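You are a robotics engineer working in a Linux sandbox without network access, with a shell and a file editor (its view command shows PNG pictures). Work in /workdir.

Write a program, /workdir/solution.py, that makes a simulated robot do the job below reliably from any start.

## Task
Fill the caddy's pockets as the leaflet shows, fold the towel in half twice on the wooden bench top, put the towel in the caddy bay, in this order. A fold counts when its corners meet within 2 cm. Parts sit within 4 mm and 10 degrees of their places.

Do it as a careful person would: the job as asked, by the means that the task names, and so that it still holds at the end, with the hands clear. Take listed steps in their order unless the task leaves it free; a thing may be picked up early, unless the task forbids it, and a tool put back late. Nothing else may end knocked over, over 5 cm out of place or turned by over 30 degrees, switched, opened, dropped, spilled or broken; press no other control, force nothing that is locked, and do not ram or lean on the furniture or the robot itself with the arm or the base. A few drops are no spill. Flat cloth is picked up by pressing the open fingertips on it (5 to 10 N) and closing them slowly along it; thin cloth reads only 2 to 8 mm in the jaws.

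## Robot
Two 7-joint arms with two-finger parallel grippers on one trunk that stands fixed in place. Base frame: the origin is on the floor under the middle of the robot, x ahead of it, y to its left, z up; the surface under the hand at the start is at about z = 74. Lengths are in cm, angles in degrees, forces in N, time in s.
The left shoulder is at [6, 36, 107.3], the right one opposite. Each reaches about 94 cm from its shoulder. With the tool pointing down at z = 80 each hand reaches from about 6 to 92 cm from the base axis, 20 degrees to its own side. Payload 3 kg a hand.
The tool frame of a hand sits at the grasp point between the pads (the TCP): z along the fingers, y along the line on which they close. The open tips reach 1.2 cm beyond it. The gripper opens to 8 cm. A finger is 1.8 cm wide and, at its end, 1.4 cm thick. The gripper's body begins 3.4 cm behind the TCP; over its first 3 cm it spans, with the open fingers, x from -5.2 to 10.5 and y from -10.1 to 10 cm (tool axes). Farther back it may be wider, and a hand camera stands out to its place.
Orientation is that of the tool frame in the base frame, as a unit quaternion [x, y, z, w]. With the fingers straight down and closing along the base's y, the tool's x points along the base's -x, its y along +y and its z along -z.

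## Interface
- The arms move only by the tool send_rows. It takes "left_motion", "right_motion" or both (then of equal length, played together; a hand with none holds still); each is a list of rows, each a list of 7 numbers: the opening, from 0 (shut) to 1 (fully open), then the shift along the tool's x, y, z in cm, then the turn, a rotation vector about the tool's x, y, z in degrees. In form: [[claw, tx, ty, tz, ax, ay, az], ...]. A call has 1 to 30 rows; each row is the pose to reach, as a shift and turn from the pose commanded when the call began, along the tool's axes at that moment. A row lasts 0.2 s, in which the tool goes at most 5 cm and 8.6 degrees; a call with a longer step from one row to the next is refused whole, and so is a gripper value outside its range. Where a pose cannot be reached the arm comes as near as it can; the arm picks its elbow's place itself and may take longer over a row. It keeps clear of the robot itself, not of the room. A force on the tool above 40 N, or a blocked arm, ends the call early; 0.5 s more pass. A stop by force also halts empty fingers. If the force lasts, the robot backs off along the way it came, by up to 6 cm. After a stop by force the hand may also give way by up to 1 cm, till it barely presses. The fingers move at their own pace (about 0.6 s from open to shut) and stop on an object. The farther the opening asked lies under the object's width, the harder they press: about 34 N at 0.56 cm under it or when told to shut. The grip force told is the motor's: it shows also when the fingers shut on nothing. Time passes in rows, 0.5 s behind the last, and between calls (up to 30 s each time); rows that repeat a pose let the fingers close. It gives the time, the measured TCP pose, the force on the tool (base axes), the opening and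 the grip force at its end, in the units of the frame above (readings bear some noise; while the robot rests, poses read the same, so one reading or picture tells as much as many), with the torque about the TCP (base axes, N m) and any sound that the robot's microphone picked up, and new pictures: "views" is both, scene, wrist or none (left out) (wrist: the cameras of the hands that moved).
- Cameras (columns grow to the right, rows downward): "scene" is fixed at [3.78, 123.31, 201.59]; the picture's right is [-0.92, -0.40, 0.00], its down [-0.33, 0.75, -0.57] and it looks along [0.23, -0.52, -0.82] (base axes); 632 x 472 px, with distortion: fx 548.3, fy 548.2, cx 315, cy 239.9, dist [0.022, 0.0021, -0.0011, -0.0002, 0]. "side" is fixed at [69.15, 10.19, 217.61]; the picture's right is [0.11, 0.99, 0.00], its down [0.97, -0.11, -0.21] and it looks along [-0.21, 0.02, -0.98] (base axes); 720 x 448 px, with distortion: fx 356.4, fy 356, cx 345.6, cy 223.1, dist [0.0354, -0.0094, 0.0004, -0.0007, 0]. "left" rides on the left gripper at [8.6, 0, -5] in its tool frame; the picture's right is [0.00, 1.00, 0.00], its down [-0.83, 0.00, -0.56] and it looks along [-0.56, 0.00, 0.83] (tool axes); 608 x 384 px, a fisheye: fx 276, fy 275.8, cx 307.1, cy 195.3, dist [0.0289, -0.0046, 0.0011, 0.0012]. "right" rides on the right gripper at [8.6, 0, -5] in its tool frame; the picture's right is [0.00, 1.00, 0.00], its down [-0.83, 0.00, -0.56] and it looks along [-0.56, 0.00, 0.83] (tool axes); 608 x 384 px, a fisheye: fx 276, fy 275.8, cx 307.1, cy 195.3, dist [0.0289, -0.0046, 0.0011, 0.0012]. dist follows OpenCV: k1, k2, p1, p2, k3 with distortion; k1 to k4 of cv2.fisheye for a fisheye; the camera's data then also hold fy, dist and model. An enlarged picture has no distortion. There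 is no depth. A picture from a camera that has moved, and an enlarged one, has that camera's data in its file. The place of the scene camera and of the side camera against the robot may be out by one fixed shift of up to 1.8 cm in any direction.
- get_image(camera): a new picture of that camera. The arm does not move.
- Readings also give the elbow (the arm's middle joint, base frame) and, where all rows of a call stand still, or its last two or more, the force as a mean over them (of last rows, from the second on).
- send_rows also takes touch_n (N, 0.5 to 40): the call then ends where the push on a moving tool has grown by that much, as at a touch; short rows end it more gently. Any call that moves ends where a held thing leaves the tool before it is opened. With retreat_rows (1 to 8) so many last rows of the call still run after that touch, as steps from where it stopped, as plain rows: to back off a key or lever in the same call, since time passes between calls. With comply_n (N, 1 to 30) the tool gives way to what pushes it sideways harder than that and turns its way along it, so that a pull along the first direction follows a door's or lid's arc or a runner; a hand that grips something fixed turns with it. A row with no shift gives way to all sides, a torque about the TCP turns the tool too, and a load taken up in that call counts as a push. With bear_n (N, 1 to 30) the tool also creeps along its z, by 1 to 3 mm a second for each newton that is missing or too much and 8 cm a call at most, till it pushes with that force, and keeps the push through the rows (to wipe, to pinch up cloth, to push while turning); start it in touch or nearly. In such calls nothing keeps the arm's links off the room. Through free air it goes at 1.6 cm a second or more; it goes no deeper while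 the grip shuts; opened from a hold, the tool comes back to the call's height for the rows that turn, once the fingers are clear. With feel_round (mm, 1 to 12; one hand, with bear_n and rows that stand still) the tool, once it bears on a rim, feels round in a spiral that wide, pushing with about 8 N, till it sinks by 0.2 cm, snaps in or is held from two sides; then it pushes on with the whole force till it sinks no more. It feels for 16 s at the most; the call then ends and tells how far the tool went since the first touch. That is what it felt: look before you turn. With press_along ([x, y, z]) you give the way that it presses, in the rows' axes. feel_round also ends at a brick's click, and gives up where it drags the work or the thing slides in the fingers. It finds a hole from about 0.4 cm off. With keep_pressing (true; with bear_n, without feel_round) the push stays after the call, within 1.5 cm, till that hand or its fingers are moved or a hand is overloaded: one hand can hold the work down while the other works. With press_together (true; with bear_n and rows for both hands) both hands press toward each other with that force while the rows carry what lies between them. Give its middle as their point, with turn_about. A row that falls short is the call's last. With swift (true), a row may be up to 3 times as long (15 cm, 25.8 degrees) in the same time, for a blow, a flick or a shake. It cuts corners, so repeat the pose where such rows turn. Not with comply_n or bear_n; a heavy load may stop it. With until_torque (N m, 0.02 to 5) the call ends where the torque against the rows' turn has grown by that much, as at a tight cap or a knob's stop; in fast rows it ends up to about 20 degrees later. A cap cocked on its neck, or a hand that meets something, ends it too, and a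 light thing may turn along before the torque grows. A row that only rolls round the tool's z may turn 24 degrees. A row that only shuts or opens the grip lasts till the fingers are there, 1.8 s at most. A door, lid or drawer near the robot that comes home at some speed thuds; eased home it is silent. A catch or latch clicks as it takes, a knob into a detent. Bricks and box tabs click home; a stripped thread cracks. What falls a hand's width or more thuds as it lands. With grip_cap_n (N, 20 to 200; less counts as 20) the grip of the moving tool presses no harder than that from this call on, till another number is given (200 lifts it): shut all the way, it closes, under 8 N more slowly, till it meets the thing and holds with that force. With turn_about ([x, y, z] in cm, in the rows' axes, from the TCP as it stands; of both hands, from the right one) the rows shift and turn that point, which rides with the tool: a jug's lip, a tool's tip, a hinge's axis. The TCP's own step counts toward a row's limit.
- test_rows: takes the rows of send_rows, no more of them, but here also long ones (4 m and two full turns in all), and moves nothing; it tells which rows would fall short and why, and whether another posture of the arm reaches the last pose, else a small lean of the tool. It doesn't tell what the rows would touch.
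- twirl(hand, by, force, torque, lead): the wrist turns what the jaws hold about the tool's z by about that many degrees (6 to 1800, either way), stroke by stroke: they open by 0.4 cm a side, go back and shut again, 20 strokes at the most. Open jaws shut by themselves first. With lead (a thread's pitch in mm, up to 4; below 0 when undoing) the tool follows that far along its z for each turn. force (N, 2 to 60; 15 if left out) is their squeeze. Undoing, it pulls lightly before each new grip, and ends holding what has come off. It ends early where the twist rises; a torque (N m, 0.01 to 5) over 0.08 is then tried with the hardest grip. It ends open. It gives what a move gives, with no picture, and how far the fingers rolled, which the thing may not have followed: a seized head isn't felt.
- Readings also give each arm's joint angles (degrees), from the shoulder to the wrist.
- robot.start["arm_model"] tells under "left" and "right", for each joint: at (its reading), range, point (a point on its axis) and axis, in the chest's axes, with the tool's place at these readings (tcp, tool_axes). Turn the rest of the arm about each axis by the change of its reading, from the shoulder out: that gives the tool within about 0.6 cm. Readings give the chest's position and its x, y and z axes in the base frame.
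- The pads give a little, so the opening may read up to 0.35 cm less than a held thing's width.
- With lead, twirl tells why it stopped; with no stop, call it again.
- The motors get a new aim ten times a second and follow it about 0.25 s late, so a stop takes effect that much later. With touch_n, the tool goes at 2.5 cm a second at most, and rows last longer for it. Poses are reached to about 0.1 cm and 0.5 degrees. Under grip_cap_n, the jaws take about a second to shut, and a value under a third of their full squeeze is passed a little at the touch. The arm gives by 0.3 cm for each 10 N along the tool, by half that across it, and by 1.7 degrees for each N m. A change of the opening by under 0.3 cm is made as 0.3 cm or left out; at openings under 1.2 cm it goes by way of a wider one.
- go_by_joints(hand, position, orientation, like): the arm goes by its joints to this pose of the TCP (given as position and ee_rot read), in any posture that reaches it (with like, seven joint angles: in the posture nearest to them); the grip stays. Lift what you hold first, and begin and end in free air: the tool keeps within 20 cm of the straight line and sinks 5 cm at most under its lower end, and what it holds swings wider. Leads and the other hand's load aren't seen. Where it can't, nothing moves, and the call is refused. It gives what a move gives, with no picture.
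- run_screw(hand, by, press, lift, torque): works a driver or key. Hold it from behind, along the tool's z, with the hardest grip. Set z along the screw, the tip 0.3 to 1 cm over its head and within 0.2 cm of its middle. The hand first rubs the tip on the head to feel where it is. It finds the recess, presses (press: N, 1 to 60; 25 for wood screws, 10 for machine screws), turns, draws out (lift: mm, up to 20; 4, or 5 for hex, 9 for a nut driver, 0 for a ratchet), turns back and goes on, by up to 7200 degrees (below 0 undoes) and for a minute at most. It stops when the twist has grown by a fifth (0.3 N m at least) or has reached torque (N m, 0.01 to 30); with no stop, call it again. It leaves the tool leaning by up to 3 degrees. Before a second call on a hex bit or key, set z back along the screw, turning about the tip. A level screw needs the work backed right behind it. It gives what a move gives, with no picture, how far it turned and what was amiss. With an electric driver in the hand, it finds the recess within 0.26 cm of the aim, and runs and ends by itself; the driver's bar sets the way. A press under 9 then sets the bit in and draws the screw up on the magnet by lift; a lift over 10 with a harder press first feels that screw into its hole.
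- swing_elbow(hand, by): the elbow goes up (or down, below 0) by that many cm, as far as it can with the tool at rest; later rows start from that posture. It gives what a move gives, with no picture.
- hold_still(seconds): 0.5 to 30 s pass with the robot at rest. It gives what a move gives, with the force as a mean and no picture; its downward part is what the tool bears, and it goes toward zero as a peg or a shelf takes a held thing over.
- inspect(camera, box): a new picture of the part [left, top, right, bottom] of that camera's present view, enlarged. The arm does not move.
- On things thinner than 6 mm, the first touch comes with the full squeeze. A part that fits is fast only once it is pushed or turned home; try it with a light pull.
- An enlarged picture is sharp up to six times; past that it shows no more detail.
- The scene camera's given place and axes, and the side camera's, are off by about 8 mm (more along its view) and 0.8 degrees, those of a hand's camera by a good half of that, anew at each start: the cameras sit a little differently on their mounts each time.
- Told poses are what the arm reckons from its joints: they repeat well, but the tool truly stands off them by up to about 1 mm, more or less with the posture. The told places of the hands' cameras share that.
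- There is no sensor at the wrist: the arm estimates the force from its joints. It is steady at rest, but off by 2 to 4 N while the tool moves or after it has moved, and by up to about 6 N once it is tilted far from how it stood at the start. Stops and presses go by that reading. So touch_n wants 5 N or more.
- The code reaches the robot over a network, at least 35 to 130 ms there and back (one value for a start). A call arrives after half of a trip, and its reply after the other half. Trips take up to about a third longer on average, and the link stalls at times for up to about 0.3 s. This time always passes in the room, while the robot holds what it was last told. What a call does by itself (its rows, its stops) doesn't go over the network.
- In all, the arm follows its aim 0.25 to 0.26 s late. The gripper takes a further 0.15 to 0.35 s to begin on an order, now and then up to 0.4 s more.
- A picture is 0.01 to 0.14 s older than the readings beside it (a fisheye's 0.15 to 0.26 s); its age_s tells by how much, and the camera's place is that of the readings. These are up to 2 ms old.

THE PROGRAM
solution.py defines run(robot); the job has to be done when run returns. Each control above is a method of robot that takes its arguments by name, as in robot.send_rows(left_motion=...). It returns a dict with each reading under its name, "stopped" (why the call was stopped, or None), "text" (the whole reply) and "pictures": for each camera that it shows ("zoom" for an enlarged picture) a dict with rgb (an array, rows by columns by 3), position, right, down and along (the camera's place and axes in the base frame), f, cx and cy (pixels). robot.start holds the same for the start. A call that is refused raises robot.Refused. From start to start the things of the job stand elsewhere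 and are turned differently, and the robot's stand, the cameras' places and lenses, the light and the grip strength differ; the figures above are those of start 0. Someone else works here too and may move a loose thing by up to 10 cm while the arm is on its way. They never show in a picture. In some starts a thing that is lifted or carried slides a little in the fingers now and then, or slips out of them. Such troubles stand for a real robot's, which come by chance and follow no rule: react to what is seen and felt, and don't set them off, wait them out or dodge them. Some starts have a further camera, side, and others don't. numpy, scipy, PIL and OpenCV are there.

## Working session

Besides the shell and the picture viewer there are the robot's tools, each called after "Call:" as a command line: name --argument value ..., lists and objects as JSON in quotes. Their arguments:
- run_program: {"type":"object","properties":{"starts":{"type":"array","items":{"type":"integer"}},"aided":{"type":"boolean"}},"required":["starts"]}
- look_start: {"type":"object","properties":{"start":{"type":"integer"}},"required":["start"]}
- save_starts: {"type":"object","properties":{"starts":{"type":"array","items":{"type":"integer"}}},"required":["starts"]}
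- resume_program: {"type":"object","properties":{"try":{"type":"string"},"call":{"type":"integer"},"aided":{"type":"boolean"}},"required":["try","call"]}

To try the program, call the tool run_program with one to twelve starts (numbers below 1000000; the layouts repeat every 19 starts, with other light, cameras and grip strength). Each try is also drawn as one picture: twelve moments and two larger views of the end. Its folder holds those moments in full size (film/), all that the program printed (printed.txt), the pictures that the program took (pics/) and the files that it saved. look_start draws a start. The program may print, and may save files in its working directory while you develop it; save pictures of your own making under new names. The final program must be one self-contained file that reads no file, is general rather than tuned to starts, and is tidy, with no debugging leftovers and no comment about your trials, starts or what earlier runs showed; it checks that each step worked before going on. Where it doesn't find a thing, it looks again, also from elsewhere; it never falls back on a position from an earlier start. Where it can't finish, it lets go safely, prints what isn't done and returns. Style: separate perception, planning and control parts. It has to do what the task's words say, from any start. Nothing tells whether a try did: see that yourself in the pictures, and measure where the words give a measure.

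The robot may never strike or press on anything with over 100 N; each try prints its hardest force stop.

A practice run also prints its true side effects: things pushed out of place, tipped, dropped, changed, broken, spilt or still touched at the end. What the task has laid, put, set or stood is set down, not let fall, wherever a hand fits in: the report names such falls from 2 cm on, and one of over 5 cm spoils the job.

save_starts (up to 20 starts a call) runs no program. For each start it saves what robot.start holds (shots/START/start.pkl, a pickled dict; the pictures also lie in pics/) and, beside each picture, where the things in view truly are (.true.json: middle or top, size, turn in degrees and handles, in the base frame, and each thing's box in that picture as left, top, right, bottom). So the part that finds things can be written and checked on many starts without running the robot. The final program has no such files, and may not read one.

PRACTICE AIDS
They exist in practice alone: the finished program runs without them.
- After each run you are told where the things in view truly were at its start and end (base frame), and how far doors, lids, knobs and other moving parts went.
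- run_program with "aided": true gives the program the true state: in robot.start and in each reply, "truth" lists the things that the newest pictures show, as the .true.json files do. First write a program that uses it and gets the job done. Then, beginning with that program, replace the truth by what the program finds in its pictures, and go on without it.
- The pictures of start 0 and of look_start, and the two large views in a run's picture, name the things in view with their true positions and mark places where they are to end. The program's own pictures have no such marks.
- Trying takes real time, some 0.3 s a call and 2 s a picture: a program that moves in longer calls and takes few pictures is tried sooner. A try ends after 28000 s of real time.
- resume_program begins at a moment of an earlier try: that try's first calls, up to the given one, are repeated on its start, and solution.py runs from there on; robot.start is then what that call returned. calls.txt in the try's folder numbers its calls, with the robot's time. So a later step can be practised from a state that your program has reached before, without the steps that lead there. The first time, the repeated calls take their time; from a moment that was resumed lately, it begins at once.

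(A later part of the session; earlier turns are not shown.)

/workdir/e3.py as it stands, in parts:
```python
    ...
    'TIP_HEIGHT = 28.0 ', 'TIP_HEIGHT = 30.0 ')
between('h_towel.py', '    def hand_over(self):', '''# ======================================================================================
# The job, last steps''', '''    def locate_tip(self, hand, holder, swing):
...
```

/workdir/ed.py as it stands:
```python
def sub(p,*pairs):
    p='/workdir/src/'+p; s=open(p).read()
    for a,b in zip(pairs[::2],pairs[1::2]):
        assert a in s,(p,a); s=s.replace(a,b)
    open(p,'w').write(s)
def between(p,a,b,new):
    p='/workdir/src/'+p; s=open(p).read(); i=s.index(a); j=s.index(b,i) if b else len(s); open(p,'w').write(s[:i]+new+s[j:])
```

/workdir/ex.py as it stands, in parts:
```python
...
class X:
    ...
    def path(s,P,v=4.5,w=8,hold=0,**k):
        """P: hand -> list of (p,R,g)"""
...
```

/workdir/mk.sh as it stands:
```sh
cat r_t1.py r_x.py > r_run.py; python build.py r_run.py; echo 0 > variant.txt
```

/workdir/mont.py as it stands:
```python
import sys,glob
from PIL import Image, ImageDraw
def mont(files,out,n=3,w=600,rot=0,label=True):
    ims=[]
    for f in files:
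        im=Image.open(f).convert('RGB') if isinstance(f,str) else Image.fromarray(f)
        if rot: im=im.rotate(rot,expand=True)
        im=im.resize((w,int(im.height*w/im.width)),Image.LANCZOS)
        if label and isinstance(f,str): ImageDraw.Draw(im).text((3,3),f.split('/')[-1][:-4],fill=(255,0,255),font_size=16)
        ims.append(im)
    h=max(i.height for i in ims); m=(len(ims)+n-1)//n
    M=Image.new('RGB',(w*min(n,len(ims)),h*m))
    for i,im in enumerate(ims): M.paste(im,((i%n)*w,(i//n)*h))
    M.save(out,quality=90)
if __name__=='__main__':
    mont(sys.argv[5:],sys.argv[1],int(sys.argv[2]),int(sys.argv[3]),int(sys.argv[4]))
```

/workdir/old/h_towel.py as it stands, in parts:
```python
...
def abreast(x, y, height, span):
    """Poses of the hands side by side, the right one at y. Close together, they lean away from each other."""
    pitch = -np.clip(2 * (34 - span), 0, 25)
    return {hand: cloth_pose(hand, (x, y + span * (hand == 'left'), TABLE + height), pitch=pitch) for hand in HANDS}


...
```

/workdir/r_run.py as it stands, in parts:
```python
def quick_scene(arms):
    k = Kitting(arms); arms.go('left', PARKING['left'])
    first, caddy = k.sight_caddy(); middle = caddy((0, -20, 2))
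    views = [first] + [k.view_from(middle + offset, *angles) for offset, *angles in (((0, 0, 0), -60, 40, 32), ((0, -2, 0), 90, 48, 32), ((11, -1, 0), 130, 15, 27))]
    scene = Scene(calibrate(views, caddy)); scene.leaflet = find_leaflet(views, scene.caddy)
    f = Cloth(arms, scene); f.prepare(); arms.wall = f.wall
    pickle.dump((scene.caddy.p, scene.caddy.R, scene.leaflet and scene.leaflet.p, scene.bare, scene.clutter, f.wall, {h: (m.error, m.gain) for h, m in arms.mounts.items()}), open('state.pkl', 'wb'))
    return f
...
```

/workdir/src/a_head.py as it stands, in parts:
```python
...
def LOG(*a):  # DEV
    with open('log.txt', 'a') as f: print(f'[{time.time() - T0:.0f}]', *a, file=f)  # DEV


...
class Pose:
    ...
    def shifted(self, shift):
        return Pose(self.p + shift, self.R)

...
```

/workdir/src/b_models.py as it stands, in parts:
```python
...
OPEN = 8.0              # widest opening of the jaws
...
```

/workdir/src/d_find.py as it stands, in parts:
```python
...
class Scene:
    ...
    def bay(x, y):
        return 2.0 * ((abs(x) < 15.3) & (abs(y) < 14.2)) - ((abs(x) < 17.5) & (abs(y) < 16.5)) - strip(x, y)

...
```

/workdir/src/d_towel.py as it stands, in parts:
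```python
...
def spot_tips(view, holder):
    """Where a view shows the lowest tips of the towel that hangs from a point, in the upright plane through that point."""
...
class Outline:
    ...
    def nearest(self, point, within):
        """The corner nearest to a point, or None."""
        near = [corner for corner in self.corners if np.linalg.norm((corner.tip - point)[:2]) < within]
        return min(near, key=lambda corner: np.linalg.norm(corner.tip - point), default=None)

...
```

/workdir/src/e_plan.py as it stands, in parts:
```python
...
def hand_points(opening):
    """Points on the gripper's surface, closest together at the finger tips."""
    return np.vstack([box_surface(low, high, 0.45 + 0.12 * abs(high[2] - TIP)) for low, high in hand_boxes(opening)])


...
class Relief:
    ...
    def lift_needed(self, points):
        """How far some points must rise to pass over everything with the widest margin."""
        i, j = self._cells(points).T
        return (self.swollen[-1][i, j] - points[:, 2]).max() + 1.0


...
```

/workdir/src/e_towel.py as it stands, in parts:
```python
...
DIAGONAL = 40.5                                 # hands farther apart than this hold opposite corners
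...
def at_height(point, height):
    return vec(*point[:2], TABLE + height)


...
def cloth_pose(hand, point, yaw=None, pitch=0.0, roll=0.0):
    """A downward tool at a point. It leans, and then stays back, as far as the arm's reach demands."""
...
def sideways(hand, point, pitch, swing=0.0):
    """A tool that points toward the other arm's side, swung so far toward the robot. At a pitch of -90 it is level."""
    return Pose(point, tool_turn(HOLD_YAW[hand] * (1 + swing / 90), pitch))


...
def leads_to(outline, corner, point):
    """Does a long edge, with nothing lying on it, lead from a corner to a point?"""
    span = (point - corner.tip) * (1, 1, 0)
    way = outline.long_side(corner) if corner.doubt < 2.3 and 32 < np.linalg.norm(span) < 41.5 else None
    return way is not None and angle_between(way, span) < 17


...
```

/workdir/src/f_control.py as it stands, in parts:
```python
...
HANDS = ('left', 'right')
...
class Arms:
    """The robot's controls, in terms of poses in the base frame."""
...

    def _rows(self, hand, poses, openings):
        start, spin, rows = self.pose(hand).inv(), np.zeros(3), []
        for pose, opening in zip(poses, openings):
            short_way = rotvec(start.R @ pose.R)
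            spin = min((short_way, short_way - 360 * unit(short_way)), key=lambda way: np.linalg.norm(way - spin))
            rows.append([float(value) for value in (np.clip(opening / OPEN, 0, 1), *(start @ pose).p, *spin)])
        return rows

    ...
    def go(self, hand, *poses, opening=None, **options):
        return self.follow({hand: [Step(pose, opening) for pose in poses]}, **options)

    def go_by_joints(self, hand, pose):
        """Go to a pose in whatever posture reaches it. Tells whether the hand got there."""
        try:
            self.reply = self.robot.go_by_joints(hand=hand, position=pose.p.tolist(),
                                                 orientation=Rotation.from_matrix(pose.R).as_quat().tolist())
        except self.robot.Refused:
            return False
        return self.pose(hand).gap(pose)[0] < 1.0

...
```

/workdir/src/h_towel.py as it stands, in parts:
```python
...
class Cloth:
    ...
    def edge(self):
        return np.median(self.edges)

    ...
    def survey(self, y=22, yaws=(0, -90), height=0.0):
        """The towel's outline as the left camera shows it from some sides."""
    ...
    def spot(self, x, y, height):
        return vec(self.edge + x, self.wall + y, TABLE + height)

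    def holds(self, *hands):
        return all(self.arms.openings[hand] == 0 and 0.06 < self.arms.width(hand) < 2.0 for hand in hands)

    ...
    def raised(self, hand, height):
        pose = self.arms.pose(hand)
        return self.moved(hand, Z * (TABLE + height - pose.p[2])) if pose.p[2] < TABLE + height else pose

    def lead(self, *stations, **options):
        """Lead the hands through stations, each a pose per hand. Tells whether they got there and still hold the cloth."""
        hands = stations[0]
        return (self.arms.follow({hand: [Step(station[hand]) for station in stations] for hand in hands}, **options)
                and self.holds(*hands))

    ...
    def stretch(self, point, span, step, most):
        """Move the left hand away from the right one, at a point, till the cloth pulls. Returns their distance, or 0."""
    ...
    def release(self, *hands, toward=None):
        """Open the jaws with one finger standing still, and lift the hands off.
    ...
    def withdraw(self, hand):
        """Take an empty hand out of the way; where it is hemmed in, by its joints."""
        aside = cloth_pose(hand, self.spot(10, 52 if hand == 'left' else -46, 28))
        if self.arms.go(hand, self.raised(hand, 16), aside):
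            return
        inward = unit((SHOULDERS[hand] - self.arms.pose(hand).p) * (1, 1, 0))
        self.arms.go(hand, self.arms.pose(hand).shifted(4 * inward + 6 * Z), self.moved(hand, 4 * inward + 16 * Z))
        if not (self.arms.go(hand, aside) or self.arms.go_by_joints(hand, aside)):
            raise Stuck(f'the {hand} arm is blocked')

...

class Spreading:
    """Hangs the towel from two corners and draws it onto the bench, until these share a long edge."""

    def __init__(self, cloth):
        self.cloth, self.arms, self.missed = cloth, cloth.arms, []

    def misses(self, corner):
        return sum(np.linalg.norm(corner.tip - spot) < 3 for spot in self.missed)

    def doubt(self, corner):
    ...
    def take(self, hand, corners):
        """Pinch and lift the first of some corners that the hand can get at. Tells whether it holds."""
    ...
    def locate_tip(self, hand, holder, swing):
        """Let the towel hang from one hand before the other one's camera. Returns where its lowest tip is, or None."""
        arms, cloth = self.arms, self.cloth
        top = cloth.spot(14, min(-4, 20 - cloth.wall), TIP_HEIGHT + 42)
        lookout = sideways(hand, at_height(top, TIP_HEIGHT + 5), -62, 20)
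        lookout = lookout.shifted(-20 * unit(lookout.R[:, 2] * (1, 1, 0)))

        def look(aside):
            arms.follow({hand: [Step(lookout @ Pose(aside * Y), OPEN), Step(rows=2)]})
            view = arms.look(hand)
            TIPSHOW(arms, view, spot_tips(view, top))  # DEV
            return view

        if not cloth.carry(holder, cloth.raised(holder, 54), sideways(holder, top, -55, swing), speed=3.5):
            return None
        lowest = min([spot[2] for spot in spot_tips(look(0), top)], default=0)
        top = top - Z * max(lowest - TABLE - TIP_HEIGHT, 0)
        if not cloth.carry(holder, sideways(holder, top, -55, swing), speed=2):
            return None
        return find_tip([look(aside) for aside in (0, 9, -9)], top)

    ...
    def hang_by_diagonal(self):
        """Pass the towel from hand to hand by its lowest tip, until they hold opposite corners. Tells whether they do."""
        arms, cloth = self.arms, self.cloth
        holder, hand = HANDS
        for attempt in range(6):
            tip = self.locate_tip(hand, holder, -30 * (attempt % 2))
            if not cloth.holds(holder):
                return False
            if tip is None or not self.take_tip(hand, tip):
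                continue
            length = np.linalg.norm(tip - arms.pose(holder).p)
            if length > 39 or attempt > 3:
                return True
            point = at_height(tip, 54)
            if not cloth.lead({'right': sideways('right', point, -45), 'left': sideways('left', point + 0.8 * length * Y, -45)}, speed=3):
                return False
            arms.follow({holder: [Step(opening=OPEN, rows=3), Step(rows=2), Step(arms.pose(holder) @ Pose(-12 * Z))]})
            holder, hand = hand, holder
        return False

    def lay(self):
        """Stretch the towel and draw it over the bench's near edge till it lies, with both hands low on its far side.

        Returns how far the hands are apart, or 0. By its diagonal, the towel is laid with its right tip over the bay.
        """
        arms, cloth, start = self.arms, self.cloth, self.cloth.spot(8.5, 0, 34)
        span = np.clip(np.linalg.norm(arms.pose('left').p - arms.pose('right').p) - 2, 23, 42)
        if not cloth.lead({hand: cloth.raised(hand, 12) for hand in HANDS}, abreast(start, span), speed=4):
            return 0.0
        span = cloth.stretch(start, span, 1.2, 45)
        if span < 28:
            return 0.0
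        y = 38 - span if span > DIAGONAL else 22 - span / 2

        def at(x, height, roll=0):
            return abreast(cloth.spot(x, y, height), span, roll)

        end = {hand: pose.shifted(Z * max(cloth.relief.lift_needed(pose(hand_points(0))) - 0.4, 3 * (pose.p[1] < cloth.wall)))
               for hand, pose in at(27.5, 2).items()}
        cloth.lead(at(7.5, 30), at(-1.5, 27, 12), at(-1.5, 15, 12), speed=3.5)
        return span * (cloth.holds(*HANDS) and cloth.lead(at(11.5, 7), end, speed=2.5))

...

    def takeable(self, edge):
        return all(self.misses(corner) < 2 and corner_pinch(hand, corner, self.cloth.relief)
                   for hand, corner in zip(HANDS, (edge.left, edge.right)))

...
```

Call:
run_program --starts '[58,59,60,61,62,63,64]'

```text
start 58: the program ran to its end; ended at 59 s after 22 calls; force stops 0; side effects: none; picture: runs/098_start58/film.png
truly, at the start (base frame, cm): spare servo middle [42.7, -13.2, 77.2], turned -90.0 degrees; grease pot middle [53.1, -13.2, 77.6], turned -90.0 degrees; fuse case middle [33.2, -6.3, 75.1], turned 42.0 degrees; spare motor middle [47.6, -10.3, 78.5], turned -105.0 degrees; purple cell middle [62.9, -11.0, 78.6], turned -90.0 degrees; purple cell middle [62.9, -15.4, 78.6], turned -90.0 degrees; battery pack middle [58.0, -13.2, 78.7], turned -90.0 degrees; towel middle [54.8, 45.4, 75.9], its own corners [[59.0, 45.1, 74.1], [61.9, 56.2, 74.1], [54.7, 58.2, 74.1], [41.8, 39.1, 74.1]], 31% lying open; wooden bench top top [67.5, 37.0, 74.0], turned 90.0 degrees; caddy bay top [50.5, 13.0, 74.6], turned -90.0 degrees; spares board middle [50.5, -13.2, 75.2], turned -90.0 degrees; pit caddy middle [50.5, 9.0, 75.5], turned -90.0 degrees; pit kit leaflet middle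 [79.9, 22.0, 87.3], turned -86.0 degrees
truly, at the end (base frame, cm): spare servo middle [42.7, -13.2, 77.2], turned -90.0 degrees; grease pot middle [53.1, -13.2, 77.6], turned -90.0 degrees; fuse case middle [33.2, -6.3, 75.1], turned 42.0 degrees; spare motor middle [47.6, -10.3, 78.5], turned -105.0 degrees; purple cell middle [62.9, -11.0, 78.6], turned -90.0 degrees; purple cell middle [62.9, -15.4, 78.6], turned -90.0 degrees; battery pack middle [58.0, -13.2, 78.7], turned -90.0 degrees; towel middle [54.8, 45.4, 75.9], its own corners [[59.0, 45.1, 74.1], [61.9, 56.2, 74.1], [54.7, 58.2, 74.1], [41.8, 39.1, 74.1]], 31% lying open; wooden bench top top [67.5, 37.0, 74.0], turned 90.0 degrees; caddy bay top [50.5, 13.0, 74.6], turned -90.0 degrees; pit caddy middle [50.5, 9.0, 75.5], turned -90.0 degrees; folded team t-shirt middle [48.9, 77.7, 77.1], turned -89.0 degrees; folded team t-shirt middle [49.8, 78.2, 75.0], turned -91.0 degrees; pit kit leaflet middle [79.9, 22.0, 87.3], turned -86.0 degrees

start 59: the program ran to its end; ended at 59 s after 22 calls; force stops 0; side effects: none; picture: runs/098_start59/film.png
truly, at the start (base frame, cm): spare servo middle [44.0, -21.7, 75.0], turned -19.0 degrees; grease pot middle [56.8, -9.5, 77.6], turned 35.0 degrees; fuse case middle [36.4, -13.7, 77.3], turned 28.0 degrees; spare motor middle [47.7, -13.2, 78.5], turned -90.0 degrees; purple cell middle [62.9, -11.0, 78.6], turned -90.0 degrees; purple cell middle [62.9, -15.4, 78.6], turned -90.0 degrees; battery pack middle [54.8, -17.6, 78.7], turned -174.0 degrees; towel middle [52.2, 44.3, 75.9], its own corners [[57.2, 44.0, 74.1], [56.6, 54.1, 74.1], [54.0, 54.0, 74.1], [40.0, 39.6, 74.1]], 32% lying open; wooden bench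 top top [67.5, 37.0, 74.0], turned 90.0 degrees; caddy bay top [50.5, 13.0, 74.6], turned -90.0 degrees; spares board middle [50.5, -13.2, 75.2], turned -90.0 degrees; pit caddy middle [50.5, 9.0, 75.5], turned -90.0 degrees; pit kit leaflet middle [79.1, 20.9, 87.3], turned -94.0 degrees; cube relay middle [62.7, -51.1, 76.9], turned -90.0 degrees
truly, at the end (base frame, cm): spare servo middle [44.0, -21.7, 75.0], turned -19.0 degrees; grease pot middle [56.8, -9.5, 77.6], turned 35.0 degrees; fuse case middle [36.4, -13.7, 77.3], turned 28.0 degrees; spare motor middle [47.7, -13.2, 78.5], turned -90.0 degrees; purple cell middle [62.9, -11.0, 78.6], turned -90.0 degrees; purple cell middle [62.9, -15.4, 78.6], turned -90.0 degrees; battery pack middle [54.8, -17.6, 78.7], turned -174.0 degrees; towel middle [52.2, 44.3, 75.9], its own corners [[57.2, 44.0, 74.1], [56.6, 54.1, 74.1], [54.0, 54.0, 74.1], [40.0, 39.6, 74.1]], 32% lying open; wooden bench top top [67.5, 37.0, 74.0], turned 90.0 degrees; caddy bay top [50.5, 13.0, 74.6], turned -90.0 degrees; pit caddy middle [50.5, 9.0, 75.5], turned -90.0 degrees; folded team t-shirt middle [48.9, 77.7, 77.1], turned -89.0 degrees; folded team t-shirt middle [49.8, 78.2, 75.0], turned -91.0 degrees; pit kit leaflet middle [79.1, 20.9, 87.3], turned -94.0 degrees

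start 60: the program ran to its end; ended at 59 s after 22 calls; force stops 0; side effects: none; picture: runs/098_start60/film.png
truly, at the start (base frame, cm): spare servo middle [46.2, -16.8, 77.2], turned 16.0 degrees; grease pot middle [52.4, -15.8, 77.6], turned 5.0 degrees; fuse case middle [35.1, -20.6, 75.1], turned 160.0 degrees; spare motor middle [48.2, -9.2, 78.5], turned 167.0 degrees; purple cell middle [54.4, -11.2, 78.6], turned -104.0 degrees; purple cell middle [69.5, -16.7, 75.0], turned -93.0 degrees; battery pack middle [57.9, -12.9, 78.7], turned -92.0 degrees; towel middle [52.5, 35.1, 76.1], its own corners [[56.4, 35.0, 74.1], [60.5, 42.7, 76.9], [53.2, 43.9, 74.1], [42.4, 27.0, 74.1]], 24% lying open; wooden bench top top [67.5, 37.0, 74.0], turned 90.0 degrees; caddy bay top [50.5, 12.9, 74.6], turned -90.0 degrees; spares board middle [50.4, -12.6, 75.2], turned -92.0 degrees; pit kit leaflet middle [80.2, 21.5, 87.3], turned -85.0 degrees; pit caddy middle [50.5, 9.0, 75.5], turned -90.0 degrees; cube relay middle [62.7, -51.2, 76.9], turned -90.0 degrees; processor module middle [57.1, -52.8, 76.4], turned -90.0 degrees; driver module middle [68.3, -51.4, 76.6], turned -90.0 degrees
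truly, at the end (base frame, cm): spare servo middle [46.2, -16.8, 77.2], turned 16.0 degrees; grease pot middle [52.4, -15.8, 77.6], turned 5.0 degrees; fuse case middle [35.1, -20.6, 75.1], turned 160.0 degrees; spare motor middle [48.2, -9.2, 78.5], turned 167.0 degrees; purple cell middle [54.4, -11.2, 78.6], turned -104.0 degrees; purple cell middle [69.5, -16.7, 75.0], turned -93.0 degrees; battery pack middle [57.9, -12.9, 78.7], turned -92.0 degrees; towel middle [52.5, 35.1, 76.1], its own corners [[56.4, 35.0, 74.1], [60.5, 42.7, 76.9], [53.2, 43.9, 74.1], [42.4, 27.0, 74.1]], 24% lying open; wooden bench top top [67.5, 37.0, 74.0], turned 90.0 degrees; caddy bay top [50.5, 12.9, 74.6], turned -90.0 degrees; pit caddy middle [50.5, 9.0, 75.5], turned -90.0 degrees; folded team t-shirt middle [49.0, 77.7, 77.1], turned -89.0 degrees; folded team t-shirt middle [49.8, 78.2, 75.0], turned -91.0 degrees; pit kit leaflet middle [80.2, 21.5, 87.3], turned -85.0 degrees

start 61: the program ran to its end; ended at 63 s after 22 calls; force stops 0; side effects: none; picture: runs/098_start61/film.png
truly, at the start (base frame, cm): spare servo middle [42.7, -13.2, 77.2], turned -90.0 degrees; grease pot middle [53.5, -16.1, 77.6], turned -141.0 degrees; fuse case middle [36.0, -17.2, 77.3], turned 131.0 degrees; spare motor middle [47.7, -13.2, 78.5], turned -90.0 degrees; purple cell middle [47.2, -21.6, 75.0], turned -176.0 degrees; purple cell middle [69.8, -12.9, 75.1], turned -91.0 degrees; battery pack middle [58.9, -16.4, 78.7], turned 81.0 degrees; towel middle [50.9, 35.7, 75.7], its own corners [[56.0, 35.6, 74.1], [56.3, 45.2, 77.2], [48.8, 45.8, 74.1], [41.6, 23.5, 74.1]], 30% lying open; wooden bench top top [67.5, 37.0, 74.0], turned 90.0 degrees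; caddy bay top [50.5, 12.9, 74.6], turned -90.0 degrees; spares board middle [50.5, -13.2, 75.2], turned -90.0 degrees; pit caddy middle [50.5, 9.0, 75.5], turned -90.0 degrees; pit kit leaflet middle [80.3, 20.8, 87.3], turned -99.0 degrees; cube relay middle [62.7, -51.2, 76.9], turned -90.0 degrees; driver module middle [68.3, -51.4, 76.6], turned -90.0 degrees; green fuse middle [73.9, -50.8, 76.7], turned -90.0 degrees
truly, at the end (base frame, cm): spare servo middle [42.7, -13.2, 77.2], turned -90.0 degrees; grease pot middle [53.5, -16.1, 77.6], turned -141.0 degrees; fuse case middle [36.0, -17.2, 77.3], turned 131.0 degrees; spare motor middle [47.7, -13.2, 78.5], turned -90.0 degrees; purple cell middle [47.2, -21.6, 75.0], turned -176.0 degrees; purple cell middle [69.8, -12.9, 75.1], turned -91.0 degrees; battery pack middle [58.9, -16.4, 78.7], turned 81.0 degrees; towel middle [50.9, 35.7, 75.7], its own corners [[56.0, 35.6, 74.1], [56.3, 45.2, 77.2], [48.8, 45.8, 74.1], [41.6, 23.5, 74.1]], 30% lying open; wooden bench top top [67.5, 37.0, 74.0], turned 90.0 degrees; caddy bay top [50.5, 12.9, 74.6], turned -90.0 degrees; pit caddy middle [50.5, 9.0, 75.5], turned -90.0 degrees; folded team t-shirt middle [49.0, 77.7, 77.1], turned -89.0 degrees; folded team t-shirt middle [49.8, 78.2, 75.0], turned -91.0 degrees; pit kit leaflet middle [80.3, 20.8, 87.3], turned -99.0 degrees

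start 62: the program ran to its end; ended at 64 s after 22 calls; force stops 0; side effects: none; picture: runs/098_start62/film.png
truly, at the start (base frame, cm): spare servo middle [42.7, -13.2, 77.2], turned -90.0 degrees; grease pot middle [38.2, -9.7, 77.6], turned 153.0 degrees; fuse case middle [37.9, -19.7, 76.8], turned 127.0 degrees; spare motor middle [48.9, -12.0, 78.5], turned 73.0 degrees; purple cell middle [62.9, -11.0, 78.6], turned -90.0 degrees; purple cell middle [62.9, -15.4, 78.6], turned -90.0 degrees; battery pack middle [58.0, -13.2, 78.7], turned -90.0 degrees; towel middle [49.2, 39.3, 76.3], its own corners [[54.3, 40.2, 74.1], [52.4, 51.7, 75.2], [55.0, 40.7, 78.5], [40.0, 29.4, 74.1]], 24% lying open; wooden bench top top [67.5, 37.0, 74.0], turned 90.0 degrees; caddy bay top [50.5, 13.0, 74.6], turned -90.0 degrees; spares board middle [50.5, -13.2, 75.2], turned -90.0 degrees; pit caddy middle [50.5, 9.0, 75.5], turned -90.0 degrees; pit kit leaflet middle [82.2, 23.5, 87.3], turned -85.0 degrees
truly, at the end (base frame, cm): spare servo middle [42.7, -13.2, 77.2], turned -90.0 degrees; grease pot middle [38.2, -9.7, 77.6], turned 153.0 degrees; fuse case middle [37.9, -19.7, 76.8], turned 127.0 degrees; spare motor middle [48.9, -12.0, 78.5], turned 73.0 degrees; purple cell middle [62.9, -11.0, 78.6], turned -90.0 degrees; purple cell middle [62.9, -15.4, 78.6], turned -90.0 degrees; battery pack middle [58.0, -13.2, 78.7], turned -90.0 degrees; towel middle [49.2, 39.3, 76.3], its own corners [[54.3, 40.2, 74.1], [52.4, 51.7, 75.2], [55.0, 40.7, 78.5], [40.0, 29.4, 74.1]], 24% lying open; wooden bench top top [67.5, 37.0, 74.0], turned 90.0 degrees; caddy bay top [50.5, 13.0, 74.6], turned -90.0 degrees; pit caddy middle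 [50.5, 9.0, 75.5], turned -90.0 degrees; folded team t-shirt middle [48.9, 77.7, 77.1], turned -89.0 degrees; folded team t-shirt middle [49.8, 78.2, 75.0], turned -91.0 degrees

start 63: the program ran to its end; ended at 65 s after 22 calls; force stops 0; side effects: none; picture: runs/098_start63/film.png
truly, at the start (base frame, cm): spare servo middle [42.7, -13.2, 77.2], turned -90.0 degrees; grease pot middle [59.2, -13.7, 77.6], turned -150.0 degrees; fuse case middle [39.9, -21.4, 75.1], turned 18.0 degrees; spare motor middle [69.5, -22.0, 75.8], turned 43.0 degrees; purple cell middle [58.5, -8.9, 78.6], turned -13.0 degrees; purple cell middle [54.3, -17.5, 78.6], turned -76.0 degrees; battery pack middle [47.5, -12.7, 78.7], turned -95.0 degrees; towel middle [46.9, 39.3, 76.2], its own corners [[51.7, 39.6, 74.1], [49.4, 50.8, 74.1], [49.2, 47.7, 76.1], [37.5, 30.6, 74.1]], 24% lying open; wooden bench top top [67.5, 37.0, 74.0], turned 90.0 degrees; caddy bay top [50.5, 13.0, 74.6], turned -90.0 degrees; spares board middle [50.5, -13.2, 75.2], turned -90.0 degrees; pit caddy middle [50.5, 9.0, 75.5], turned -90.0 degrees; pit kit leaflet middle [77.9, 23.6, 87.3], turned -90.0 degrees
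truly, at the end (base frame, cm): spare servo middle [42.7, -13.2, 77.2], turned -90.0 degrees; grease pot middle [59.2, -13.7, 77.6], turned -150.0 degrees; fuse case middle [39.9, -21.4, 75.1], turned 18.0 degrees; spare motor middle [69.5, -22.0, 75.8], turned 43.0 degrees; purple cell middle [58.5, -8.9, 78.6], turned -13.0 degrees; purple cell middle [54.3, -17.5, 78.6], turned -76.0 degrees; battery pack middle [47.5, -12.7, 78.7], turned -95.0 degrees; towel middle [46.9, 39.3, 76.2], its own corners [[51.7, 39.6, 74.1], [49.4, 50.8, 74.1], [49.2, 47.7, 76.1], [37.5, 30.6, 74.1]], 24% lying open; wooden bench top top [67.5, 37.0, 74.0], turned 90.0 degrees; caddy bay top [50.5, 13.0, 74.6], turned -90.0 degrees; pit caddy middle [50.5, 9.0, 75.5], turned -90.0 degrees; folded team t-shirt middle [48.9, 77.7, 77.1], turned -89.0 degrees; folded team t-shirt middle [49.8, 78.2, 75.0], turned -91.0 degrees; pit kit leaflet middle [77.9, 23.6, 87.3], turned -90.0 degrees

start 64: the program ran to its end; ended at 55 s after 20 calls; force stops 0; side effects: none; picture: runs/098_start64/film.png
truly, at the start (base frame, cm): spare servo middle [42.7, -13.2, 77.2], turned -90.0 degrees; grease pot middle [53.1, -13.2, 77.6], turned -90.0 degrees; fuse case middle [32.6, -18.9, 75.1], turned 84.0 degrees; spare motor middle [36.4, -9.1, 78.5], turned 101.0 degrees; purple cell middle [62.9, -11.0, 78.6], turned -90.0 degrees; purple cell middle [67.8, -24.7, 75.0], turned 66.0 degrees; battery pack middle [59.1, -13.4, 78.7], turned -90.0 degrees; towel middle [51.6, 42.7, 75.9], its own corners [[55.8, 40.5, 74.1], [55.6, 52.7, 74.1], [52.4, 51.8, 74.1], [41.0, 37.0, 74.1]], 29% lying open; wooden bench top top [67.5, 37.0, 74.0], turned 90.0 degrees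; caddy bay top [50.5, 12.9, 74.6], turned -90.0 degrees; pit caddy middle [50.5, 9.0, 75.5], turned -90.0 degrees; spares board middle [50.5, -13.2, 75.2], turned -90.0 degrees; pit kit leaflet middle [81.6, 22.0, 87.3], turned -81.0 degrees
truly, at the end (base frame, cm): spare servo middle [42.7, -13.2, 77.2], turned -90.0 degrees; grease pot middle [53.1, -13.2, 77.6], turned -90.0 degrees; fuse case middle [32.6, -18.9, 75.1], turned 84.0 degrees; spare motor middle [36.4, -9.1, 78.5], turned 101.0 degrees; purple cell middle [62.9, -11.0, 78.6], turned -90.0 degrees; purple cell middle [67.8, -24.7, 75.0], turned 66.0 degrees; battery pack middle [59.1, -13.4, 78.7], turned -90.0 degrees; towel middle [51.6, 42.7, 75.9], its own corners [[55.8, 40.5, 74.1], [55.6, 52.7, 74.1], [52.4, 51.8, 74.1], [41.0, 37.0, 74.1]], 29% lying open; wooden bench top top [67.5, 37.0, 74.0], turned 90.0 degrees; caddy bay top [50.5, 12.9, 74.6], turned -90.0 degrees; folded team t-shirt middle [49.0, 77.7, 77.1], turned -89.0 degrees; folded team t-shirt middle [49.8, 78.2, 75.0], turned -91.0 degrees
```

```bash
cd /workdir && for s in 58 59 60 61 62 63 64; do grep -v SHORT runs/098_start$s/log.txt | sed -E 's/^\[[0-9]+\] //; s/\[[^]]*\] //' | grep -E "take right|abreast| 0 \[" | cut -c1-70 | tr '\n' '|'; echo; done; grep -n "joint" runs/096_start58/log.txt | head -2 | cut -c1-700;  sed -n 1,14p runs/096_start58/log.txt | cut -c1-200
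```

```text
2 take right 1 [31, 30, 7, 109, 107, 84, -142] [25.21, -23.3, 130.5]|2 take right 1 [24, 31, 15, 109, 105, 81, -143] [26.1, -24.71, 130.4]|2 abreast 1 [52, 23, 11, 86, -4, 71, -26] [17.0, -19.51, 133.3]|
3 take right 1 [35, 30, 2, 109, 109, 85, -141] [24.4, -22.59, 130.68]|3 take right 1 [27, 30, 12, 109, 106, 82, -142] [25.61, -24.11, 130.51|3 abreast 1 [55, 23, 8, 86, -3, 71, -27] [16.49, -19.2, 133.3]|
1 take right 1 [31, 30, 7, 109, 108, 84, -142] [24.99, -23.31, 130.59]|1 take right 1 [27, 30, 12, 109, 106, 82, -142] [25.7, -24.1, 130.49]|1 abreast 1 [55, 23, 7, 86, -3, 71, -28] [16.51, -19.2, 133.31]|
5 take right 1 [31, 35, 12, 101, 108, 78, -141] [26.2, -21.69, 128.6]|5 take right 1 [32, 35, 11, 101, 108, 78, -141] [26.21, -21.5, 128.49]|5 abreast 1 [65, 32, -3, 71, 2, 76, -28] [16.5, -14.59, 129.6]|
7 take right 1 [39, 34, 3, 101, 112, 82, -140] [24.81, -20.12, 128.79]|7 take right 1 [42, 34, 0, 102, 113, 83, -139] [24.41, -19.7, 128.8]|7 abreast 1 [72, 33, -14, 71, 7, 76, -31] [15.1, -13.8, 129.51]|
6 take right 1 [39, 34, 3, 101, 112, 82, -139] [24.88, -20.21, 128.7]|6 take right 1 [38, 34, 4, 102, 111, 81, -140] [25.11, -20.49, 128.7]|6 abreast 1 [69, 32, -9, 72, 5, 77, -30] [15.7, -14.31, 129.71]|
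4 take right 1 [69, 39, -33, 103, 127, 96, -133] [19.33, -14.09, 127.4|4 take right 0 [164, -97, -94, 105, 21, 24, -118] [38.28, -36.82, 102.|4 level 0 [164, -48, -92, 99, -27, 31, -27] [31.09, -34.71, 128.2]|4 abreast 0 [164, -48, -92, 99, -27, 31, -27] [31.1, -34.8, 128.2]|4 near 0 [164, -48, -91, 103, -35, 42, -16] [30.91, -34.6, 128.3]|4 far 0 [164, -46, -92, 103, -33, 41, -17] [30.4, -34.5, 129.01]|4 pinch 0 [164, -47, -91, 103, -35, 41, -16] [30.69, -34.6, 128.6]|
13:[228]    SHORT [[16.68, 16.43], [3.0, 37.92]] [<[ 38.89  61.99 108.  ] yaw 90.0 z [ 0. -0. -1.]>, <[ 38.89  23.24 108.  ] yaw -90.0 z [-0.  0. -1.]>] ht_elbow: [35.68, -36.09, 120.9] | right hand out of reach, approached as far as the arm can: row 13 (row 13: joint 1 at its end (1 is at the shoulder); short by 0.6 cm and 8.0 degrees) | left joints allow a turn about the tool's z of: [160.0, -250.0] | right joints allow a turn about the tool's z of: [130.0, -200.0] | chest position: [0.01, -0.02, 107.3] | chest axes: [[1.0, 0.0, 0.0], [0.0, 1.0, 0.0001], [0.0, -0.0001, 1.0]]
14:[233]    SHORT [[9.47, 36.83]] [<[ 38.23  21.59 115.56] yaw -82.6 z [-0.  0. -1.]>] .2 | right_joint angles: [163.8, -65.2, -90.6, 109.6, -61.8, 44.8, -8.3] | right_elbow: [35.9, -36.1, 120.51] | right hand out of reach, approached as far as the arm can: row 1 (row 1: joint 1 at its end (1 is at the shoulder); short by 0.6 cm and 7.0 degrees) | right joints allow a turn about the tool's z of: [130.0, -200.0] | chest position: [0.01, -0.01, 107.3] | chest axes: [[1.0, 0.0, 0.0], [0.0, 1.0, 0.0], [0.0, 0.0, 1.0]]
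[73] prepared [30.1 29.9 30.7 30.8] <[50.54  8.98 74.  ] yaw -0.2 z [0. 0. 1.]> [-0.87 -0.3  -0.8  -0.01  0.02  0.01] leaflet <[70.   9.5 74. ] yaw 0.0 z [0. 0. 1.]> wall 23.244322001105548
[86] #0 47.8 [[59.0, 45.1, 74.1], [61.9, 56.2, 74.1], [54.7, 58.2, 74.1], [41.8, 39.1, 74.1]] area 322 [(41.9,39.1 a92 s10/8), (58.0,37.7 a134 s10/4), (64.3,42.1 a117 s5/7), (65.9,48.9 a132 s6/8), (61
[86] round 47.8 None 0
[91] #1 50.0 [[59.0, 45.1, 74.1], [61.9, 56.2, 74.1], [54.7, 58.2, 74.1], [41.8, 39.1, 74.1]] area 379 [(41.7,39.1 a92 s11/11), (59.2,35.9 a118 s15/5), (67.6,41.9 a103 s6/8), (61.6,56.1 a95 s6/5), (55
[112] sweep left [41.63 39.14] yaw -65 lean 2 w0.23
[164] #2 68.7 [array([ 45.15,  19.52, 105.11])] [[45.9, 14.9, 113.9], [44.8, 20.5, 103.6], [44.5, 20.6, 121.0], [44.4, 18.5, 145.5]]
[172] #3 70.8 [array([ 45.12,  19.51, 103.98])] [[46.0, 14.7, 112.6], [44.9, 20.4, 102.4], [44.6, 20.5, 119.7], [44.4, 18.3, 144.3]]
[180] #4 72.5 [array([ 44.97,  19.27, 104.46])] [[45.8, 14.8, 112.6], [44.9, 20.3, 102.4], [44.5, 20.3, 119.7], [44.4, 18.2, 144.3]]
[188] #5 74.4 [array([ 45.02,  19.73, 104.04])] [[45.8, 14.7, 112.7], [44.8, 20.2, 102.4], [44.5, 20.4, 119.7], [44.4, 18.2, 144.3]]
[188] tips [(0.32, array([ 44.99,  19.79, 104.17]))]
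[215] #6 81.8 [array([ 44.99,  19.79, 104.17])] [[46.2, 14.7, 112.6], [44.3, 21.7, 102.6], [44.1, 20.7, 119.7], [44.4, 18.2, 144.3]]
[215] took right 0.2 length 40.7 [1.9, -0.0, 1.7]
[228]    SHORT [[16.68, 16.43], [3.0, 37.92]] [<[ 38.89  61.99 108.  ] yaw 90.0 z [ 0. -0. -1.]>, <[ 38.89  23.24 108.  ] yaw -90.0 z [-0.  0. -1.]>] ht_elbow: [35.68, -36.09, 120.9] | right hand out 
[233]    SHORT [[9.47, 36.83]] [<[ 38.23  21.59 115.56] yaw -82.6 z [-0.  0. -1.]>] .2 | right_joint angles: [163.8, -65.2, -90.6, 109.6, -61.8, 44.8, -8.3] | right_elbow: [35.9, -36.1, 120.51] | righ
```

```bash
cd /workdir && python lg.py 096 s 61 | cut -c1-400; grep -n "def map_benches" -A32 src/d_find.py; grep -n "class Relief" -A45 src/e_plan.py; ls runs/096_start61/o*.png | wc -l
```

```text
== 61 #0 
 48.3 None 0 #1 L 56,46 y-18 w0.58 T[2.04] T[0.1] Rair 0.19 length 41.8 [0.9,0.0,-0.6] 
   SHORT [[13.49,14.93],[4.64,29.51]] [<[38.88 63.17 108.] yaw 90.0 z [0. -0. -1.]>,<[38.88 23.24 108.] yaw -90.0 z [0. 0. -1.]>] ight_elbow: [34.4,-35.81,123.4] | right ha 
   SHORT [[9.48,28.79]] [<[39.14 19.87 115.72] yaw -83.8 z [-0. 0. -1.]>] .1 | right_joint angles: [163.6,-58.9,-91.2,108.0,-55.7,51.4,-9.6] | right_elbow: [34.4,-35.79,123 put down left #11 
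 122.9 ((51.6,61.4 a90 s8/4),(36.4,32.7 a120 s16/5)) 1 
   SHORT [[22.51,6.46]] [<[38.25 33.25 89.45] yaw -73.9 z [-0. 0. -1.]>] 1 | right_joint angles: [163.6,-66.1,-92.1,114.7,-68.6,78.3,-4.1] | right_elbow: [36.21,-36.29,119. #12 
 136.0 ((51.5,61.2 a95 s5/4),(36.5,32.4 a119 s17/5)) 1 #13 R 36,32 y106 w0.72 #14 L 52,61 y-32 w0.29 SPAN 35.0 #15 
 193.4 ((59.6,69.1 a70 s5/8),(35.5,37.6 a92 s35/27)) 1 #16 R 35,37 y88 lean 9 w0.26 #17 L 60,67 y-68 w0.18 SPAN 36.1 #18 SPREAD 244.6
162:def map_benches(views, scene):
163-    """Note where the benches are bare, and where things without a model stand on them."""
164-    scene.bare = np.max([from_above(v, c) for v in views for c in ('wood', 'glare', 'grey')], axis=0) > 0.5
165-    known = np.zeros(scene.bare.shape, bool)
166-    for solid, pose in scene.fixtures() + [(s, scene.leaflet) for s in LEAFLET if scene.leaflet]:
167-        local = pose.inv()(GROUND)[..., :2]
168-        known |= ((local > solid.corners.min(0)[:2] - 3) & (local < solid.corners.max(0)[:2] + 3)).all(-1)
169-    for part in scene.parts:
170-        known |= np.linalg.norm((GROUND - part.centre)[..., :2], axis=-1) < 6
171-    seen = np.max([sample(v.clear, v.project(GROUND)) for v in views], axis=0) > 0.5
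172-    scene.clutter = ndimage.binary_opening(seen & ~scene.bare & ~known & (GROUND[..., 0] > BENCH_EDGE + 1), iterations=2)
173-
174-
175-def caddy_in_view(views, caddy, parts):
176-    """The views with some parts blanked out, and the pieces of the caddy that they leave to be seen."""
177-    things = [part.pose(1.05 * part.kind.corners) for part in parts]
178-    floors = [floor for floor, pocket in zip(POCKET_FLOORS, POCKETS)
179-              if all(np.linalg.norm(caddy((*pocket[1], CADDY_FLOOR)) - part.pose.p) > 1.5 for part in parts)]
180-    return [view.without(things) for view in views], CADDY + floors
181-
182-
183-def calibrate(views, caddy, parts=(), inertia=0.0):
184-    """Find the camera's true seat on its mount, and the caddy's pose, from the caddy's outlines."""
185-    masked, solids = caddy_in_view(views, caddy, parts)
186-
187-    def state(x):
188-        return slid(caddy, x, caddy.p), [v.told.nudged(x[3:]) for v in views]
189-
190-    def prior(x):
191-        return x * (inertia, inertia, 10 * inertia, 2, 2, 2, 100, 100, 100)
192-
193-    rough = fit_outlines(CADDY, state, 9, masked, (3, 2.5, 2, 1.5, 1, 0.7, 0.5), 0.6, prior)
194-    x = rough + fit_outlines(solids, lambda x: state(rough + x), 9, masked,
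73:class Relief:
74-    """The heights of all that stands on the benches, on a fine level grid."""
75-    STEP = 0.125
76-    MARGINS = (0.12, 0.25, 0.45, 0.8, 1.3)
77-
78-    def __init__(self, scene, without=(), clutter_height=7.0):
79-        self.origin = GROUND[0, 0, :2]
80-        fine = int(0.5 / self.STEP)
81-        self.heights = np.float32(TABLE + clutter_height * scene.clutter).repeat(fine, 0).repeat(fine, 1)
82-        solids = scene.fixtures() + [(s, scene.leaflet) for s in LEAFLET if scene.leaflet]
83-        solids += [(s, p.pose) for p in scene.parts if p not in without for s in p.kind.solids if s.facing is None]
84-        for solid, pose in solids:
85-            self._add(pose(solid.corners))
86-        self.swollen = []
87-        for margin in self.MARGINS:
88-            size = 2 * int(round(margin / self.STEP)) + 1
89-            self.swollen.append(cv2.dilate(self.heights, cv2.getStructuringElement(cv2.MORPH_ELLIPSE, (size, size))))
90-
91-    def _cells(self, points):
92-        cells = ((points[..., :2] - self.origin) / self.STEP).round().astype(int)
93-        return np.clip(cells, 0, np.array(self.heights.shape) - 1)
94-
95-    def _add(self, corners):
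96-        (i0, j0), (i1, j1) = self._cells(corners.min(0)), self._cells(corners.max(0)) + 1
97-        xy = np.stack(np.mgrid[i0:i1, j0:j1], -1) * self.STEP + self.origin
98-        sides, faces = ConvexHull(corners[:, :2]).equations, ConvexHull(corners).equations
99-        faces = np.unique(faces[faces[:, 2] > 0.05].round(4), axis=0)
100-        top = (-(xy @ faces[:, :2].T + faces[:, 3]) / faces[:, 2]).min(-1)
101-        inside = (xy @ sides[:, :2].T + sides[:, 2] < 0.02).all(-1)
102-        self.heights[i0:i1, j0:j1] = np.maximum(self.heights[i0:i1, j0:j1], top * inside)
103-
104-    def clearance(self, points):
105-        """How far some points keep clear as they come down from above; room below counts double."""
106-        i, j = self._cells(points).T
107-        best = 0.0
108-        for margin, heights in zip(self.MARGINS, self.swollen):
109-            room = 2.0 * (points[:, 2] - heights[i, j]).min()
110-            best = max(best, min(room, margin))
111-            if room < margin:
112-                break
113-        return best
114-
115-    def lift_needed(self, points):
116-        """How far some points must rise to pass over everything with the widest margin."""
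117-        i, j = self._cells(points).T
118-        return (self.swollen[-1][i, j] - points[:, 2]).max() + 1.0
19
```

```bash
cd /workdir && python mont.py v/m.png 4 320 0 runs/096_start61/o{11,12,14,15,16,17,18}.png runs/096_start57/$(ls runs/096_start57 | grep '^o' | tail -1)
```

```text
(no output)
```

View /workdir/v/m.png

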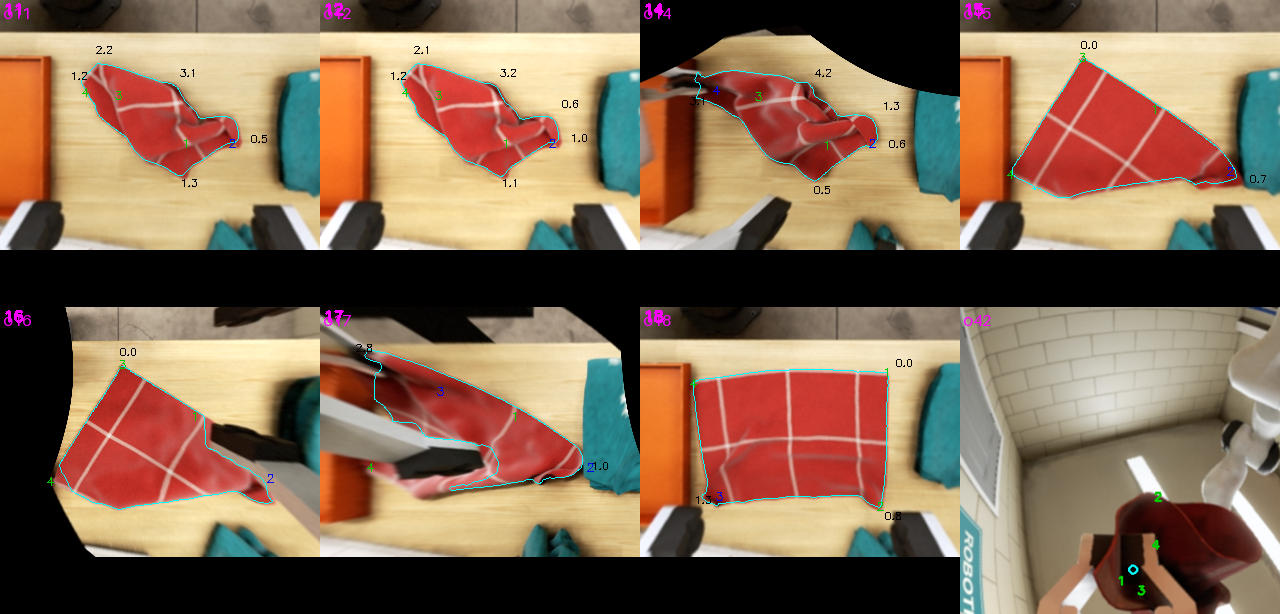

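```bash
cd /workdir && python - <<'E'
from ed import *
sub('h_towel.py',
"""        lowest = min([spot[2] for spot in spot_tips(look(0), top)], default=0)
""","""        arms.go(hand, cloth_pose(hand, lookout.p + 8 * X), opening=OPEN)     # from a stretched arm, the shoulder doesn't wind up
        lowest = min([spot[2] for spot in spot_tips(look(0), top)], default=0)
""",
"""            if length > 39 or attempt > 3:
                return True
            point = at_height(tip, 54)
            if not cloth.lead({'right': sideways('right', point, -45), 'left': sideways('left', point + 0.8 * length * Y, -45)}, speed=3):
                return False
""","""            point = at_height(tip, 54)
            if not cloth.lead({'right': sideways('right', point, -45), 'left': sideways('left', point + 0.8 * length * Y, -45)}, speed=3):
                return False
            if length > 38 or attempt > 3:
                return True
""")
between('h_towel.py','    def lay(self):','    def takeable(','''    def lay(self, path=OVER_THE_EDGE):
        """Stretch the towel and draw it onto the bench along a path. Returns how far the hands are apart, or 0.

        By its diagonal, the towel is laid with its right tip over the bay.
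        """
        arms, cloth, start = self.arms, self.cloth, self.cloth.spot(8.5, 0, 34)
        span = np.clip(np.linalg.norm(arms.pose('left').p - arms.pose('right').p) - 2, 23, 42)
        if not cloth.lead({hand: cloth.raised(hand, 12) for hand in HANDS}, abreast(start, span), speed=4):
            return 0.0
        span = cloth.stretch(start, span, 1.2, 45)
        if span < 28:
            return 0.0
        y = 38 - span if span > DIAGONAL else 22 - span / 2
        *in_the_air, touching, end = (abreast(cloth.spot(x, y, height), span, roll) for x, height, roll in path)
        end = {hand: pose.shifted(Z * max(cloth.relief.lift_needed(pose(hand_points(0))) - 0.4, 3 * (pose.p[1] < cloth.wall)))
               for hand, pose in end.items()}
        cloth.lead(*in_the_air, speed=3.5)
        return span * (cloth.holds(*HANDS) and cloth.lead(touching, end, speed=2.5))

    def change_to_long_edge(self):
        """From the laid diagonal, move the left hand to the corner that shares a long edge with the right hand's.

        If that corner's half of the towel lies underneath, the towel is turned over first. Tells whether the hand holds it.
        """
        arms, cloth = self.arms, self.cloth
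        for way in (X, -X):
            tip = arms.pose('left').p
            cloth.release('left', toward=way)
            outline = cloth.survey(22, yaws=(-90,))
            partners = sorted((corner for corner in outline.corners if leads_to(outline, corner, arms.pose('right').p)), key=self.doubt)
            LOG('choice', partners)  # DEV
            if partners:
                return any(self.take('left', partners) for _ in range(2))
            ends = [corner for corner in [outline.nearest(tip, 7)] if corner and way is X]
            if not (any(self.take('left', ends) for _ in range(2)) and self.lay(BACK_AGAIN) > DIAGONAL):
                return False
        return False

    def lay_out(self):
        """Lay the towel out from both hands. If they hold its diagonal, go on with a long edge."""
        span = self.lay()
        if span > DIAGONAL:
            span = self.change_to_long_edge() and self.lay()
        if span:
            self.cloth.release(*HANDS, toward=X)
        elif not self.cloth.holds('left'):
            self.cloth.release('right', toward=X)

''')
sub('h_towel.py','''class Spreading:
''','''# Paths of the hands that lay the towel down: distance from the bench's near edge, height and roll.
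OVER_THE_EDGE = ((7.5, 30, 0), (-1.5, 27, 12), (-1.5, 15, 12), (11.5, 7, 0), (27.5, 2, 0))
BACK_AGAIN = ((27, 32, 0), (27, 24, 0), (19, 11, 0), (2.5, 2, 0))


class Spreading:
''',
"""        if self.arms.go(hand, self.raised(hand, 16), aside):
            return
""","""        if self.arms.go(hand, self.raised(hand, 16), aside) and not self.arms.is_wound_up(hand):
            return
""",
"""        if not (self.arms.go(hand, aside) or self.arms.go_by_joints(hand, aside)):
""","""        if not (self.arms.go_by_joints(hand, aside) or self.arms.go(hand, aside)):
""")
sub('f_control.py','''        """Go to a pose in whatever posture reaches it. Tells whether the hand got there."""
        try:
            self.reply = self.robot.go_by_joints(hand=hand, position=pose.p.tolist(),
''','''        """Go to a pose in the posture nearest to the one at the start. Tells whether the hand got there."""
        try:
            self.reply = self.robot.go_by_joints(hand=hand, position=pose.p.tolist(), like=self.robot.start[f'{hand}_joint angles'],
''','''    def _rows(self''','''    def is_wound_up(self, hand):
        """Has the shoulder turned so far that it hems the arm in?"""
        return abs(self.reply[f'{hand}_joint angles'][0]) > 125

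    def _rows(self''')
E
cat > r_x.py <<'E'
def run(robot):
    arms = Arms(robot); cloth = quick_scene(arms); cloth.cap = 300
    s = Spreading(cloth)
    try:
        pinches = s.run(); LOG('SPREAD', arms.reply['time_s'])
    except Stuck as e: LOG('STUCK', e)
    except Exception: LOG(__import__('traceback').format_exc())
E
sh mk.sh; python -c "import solution"
```

```text
2561 lines
```

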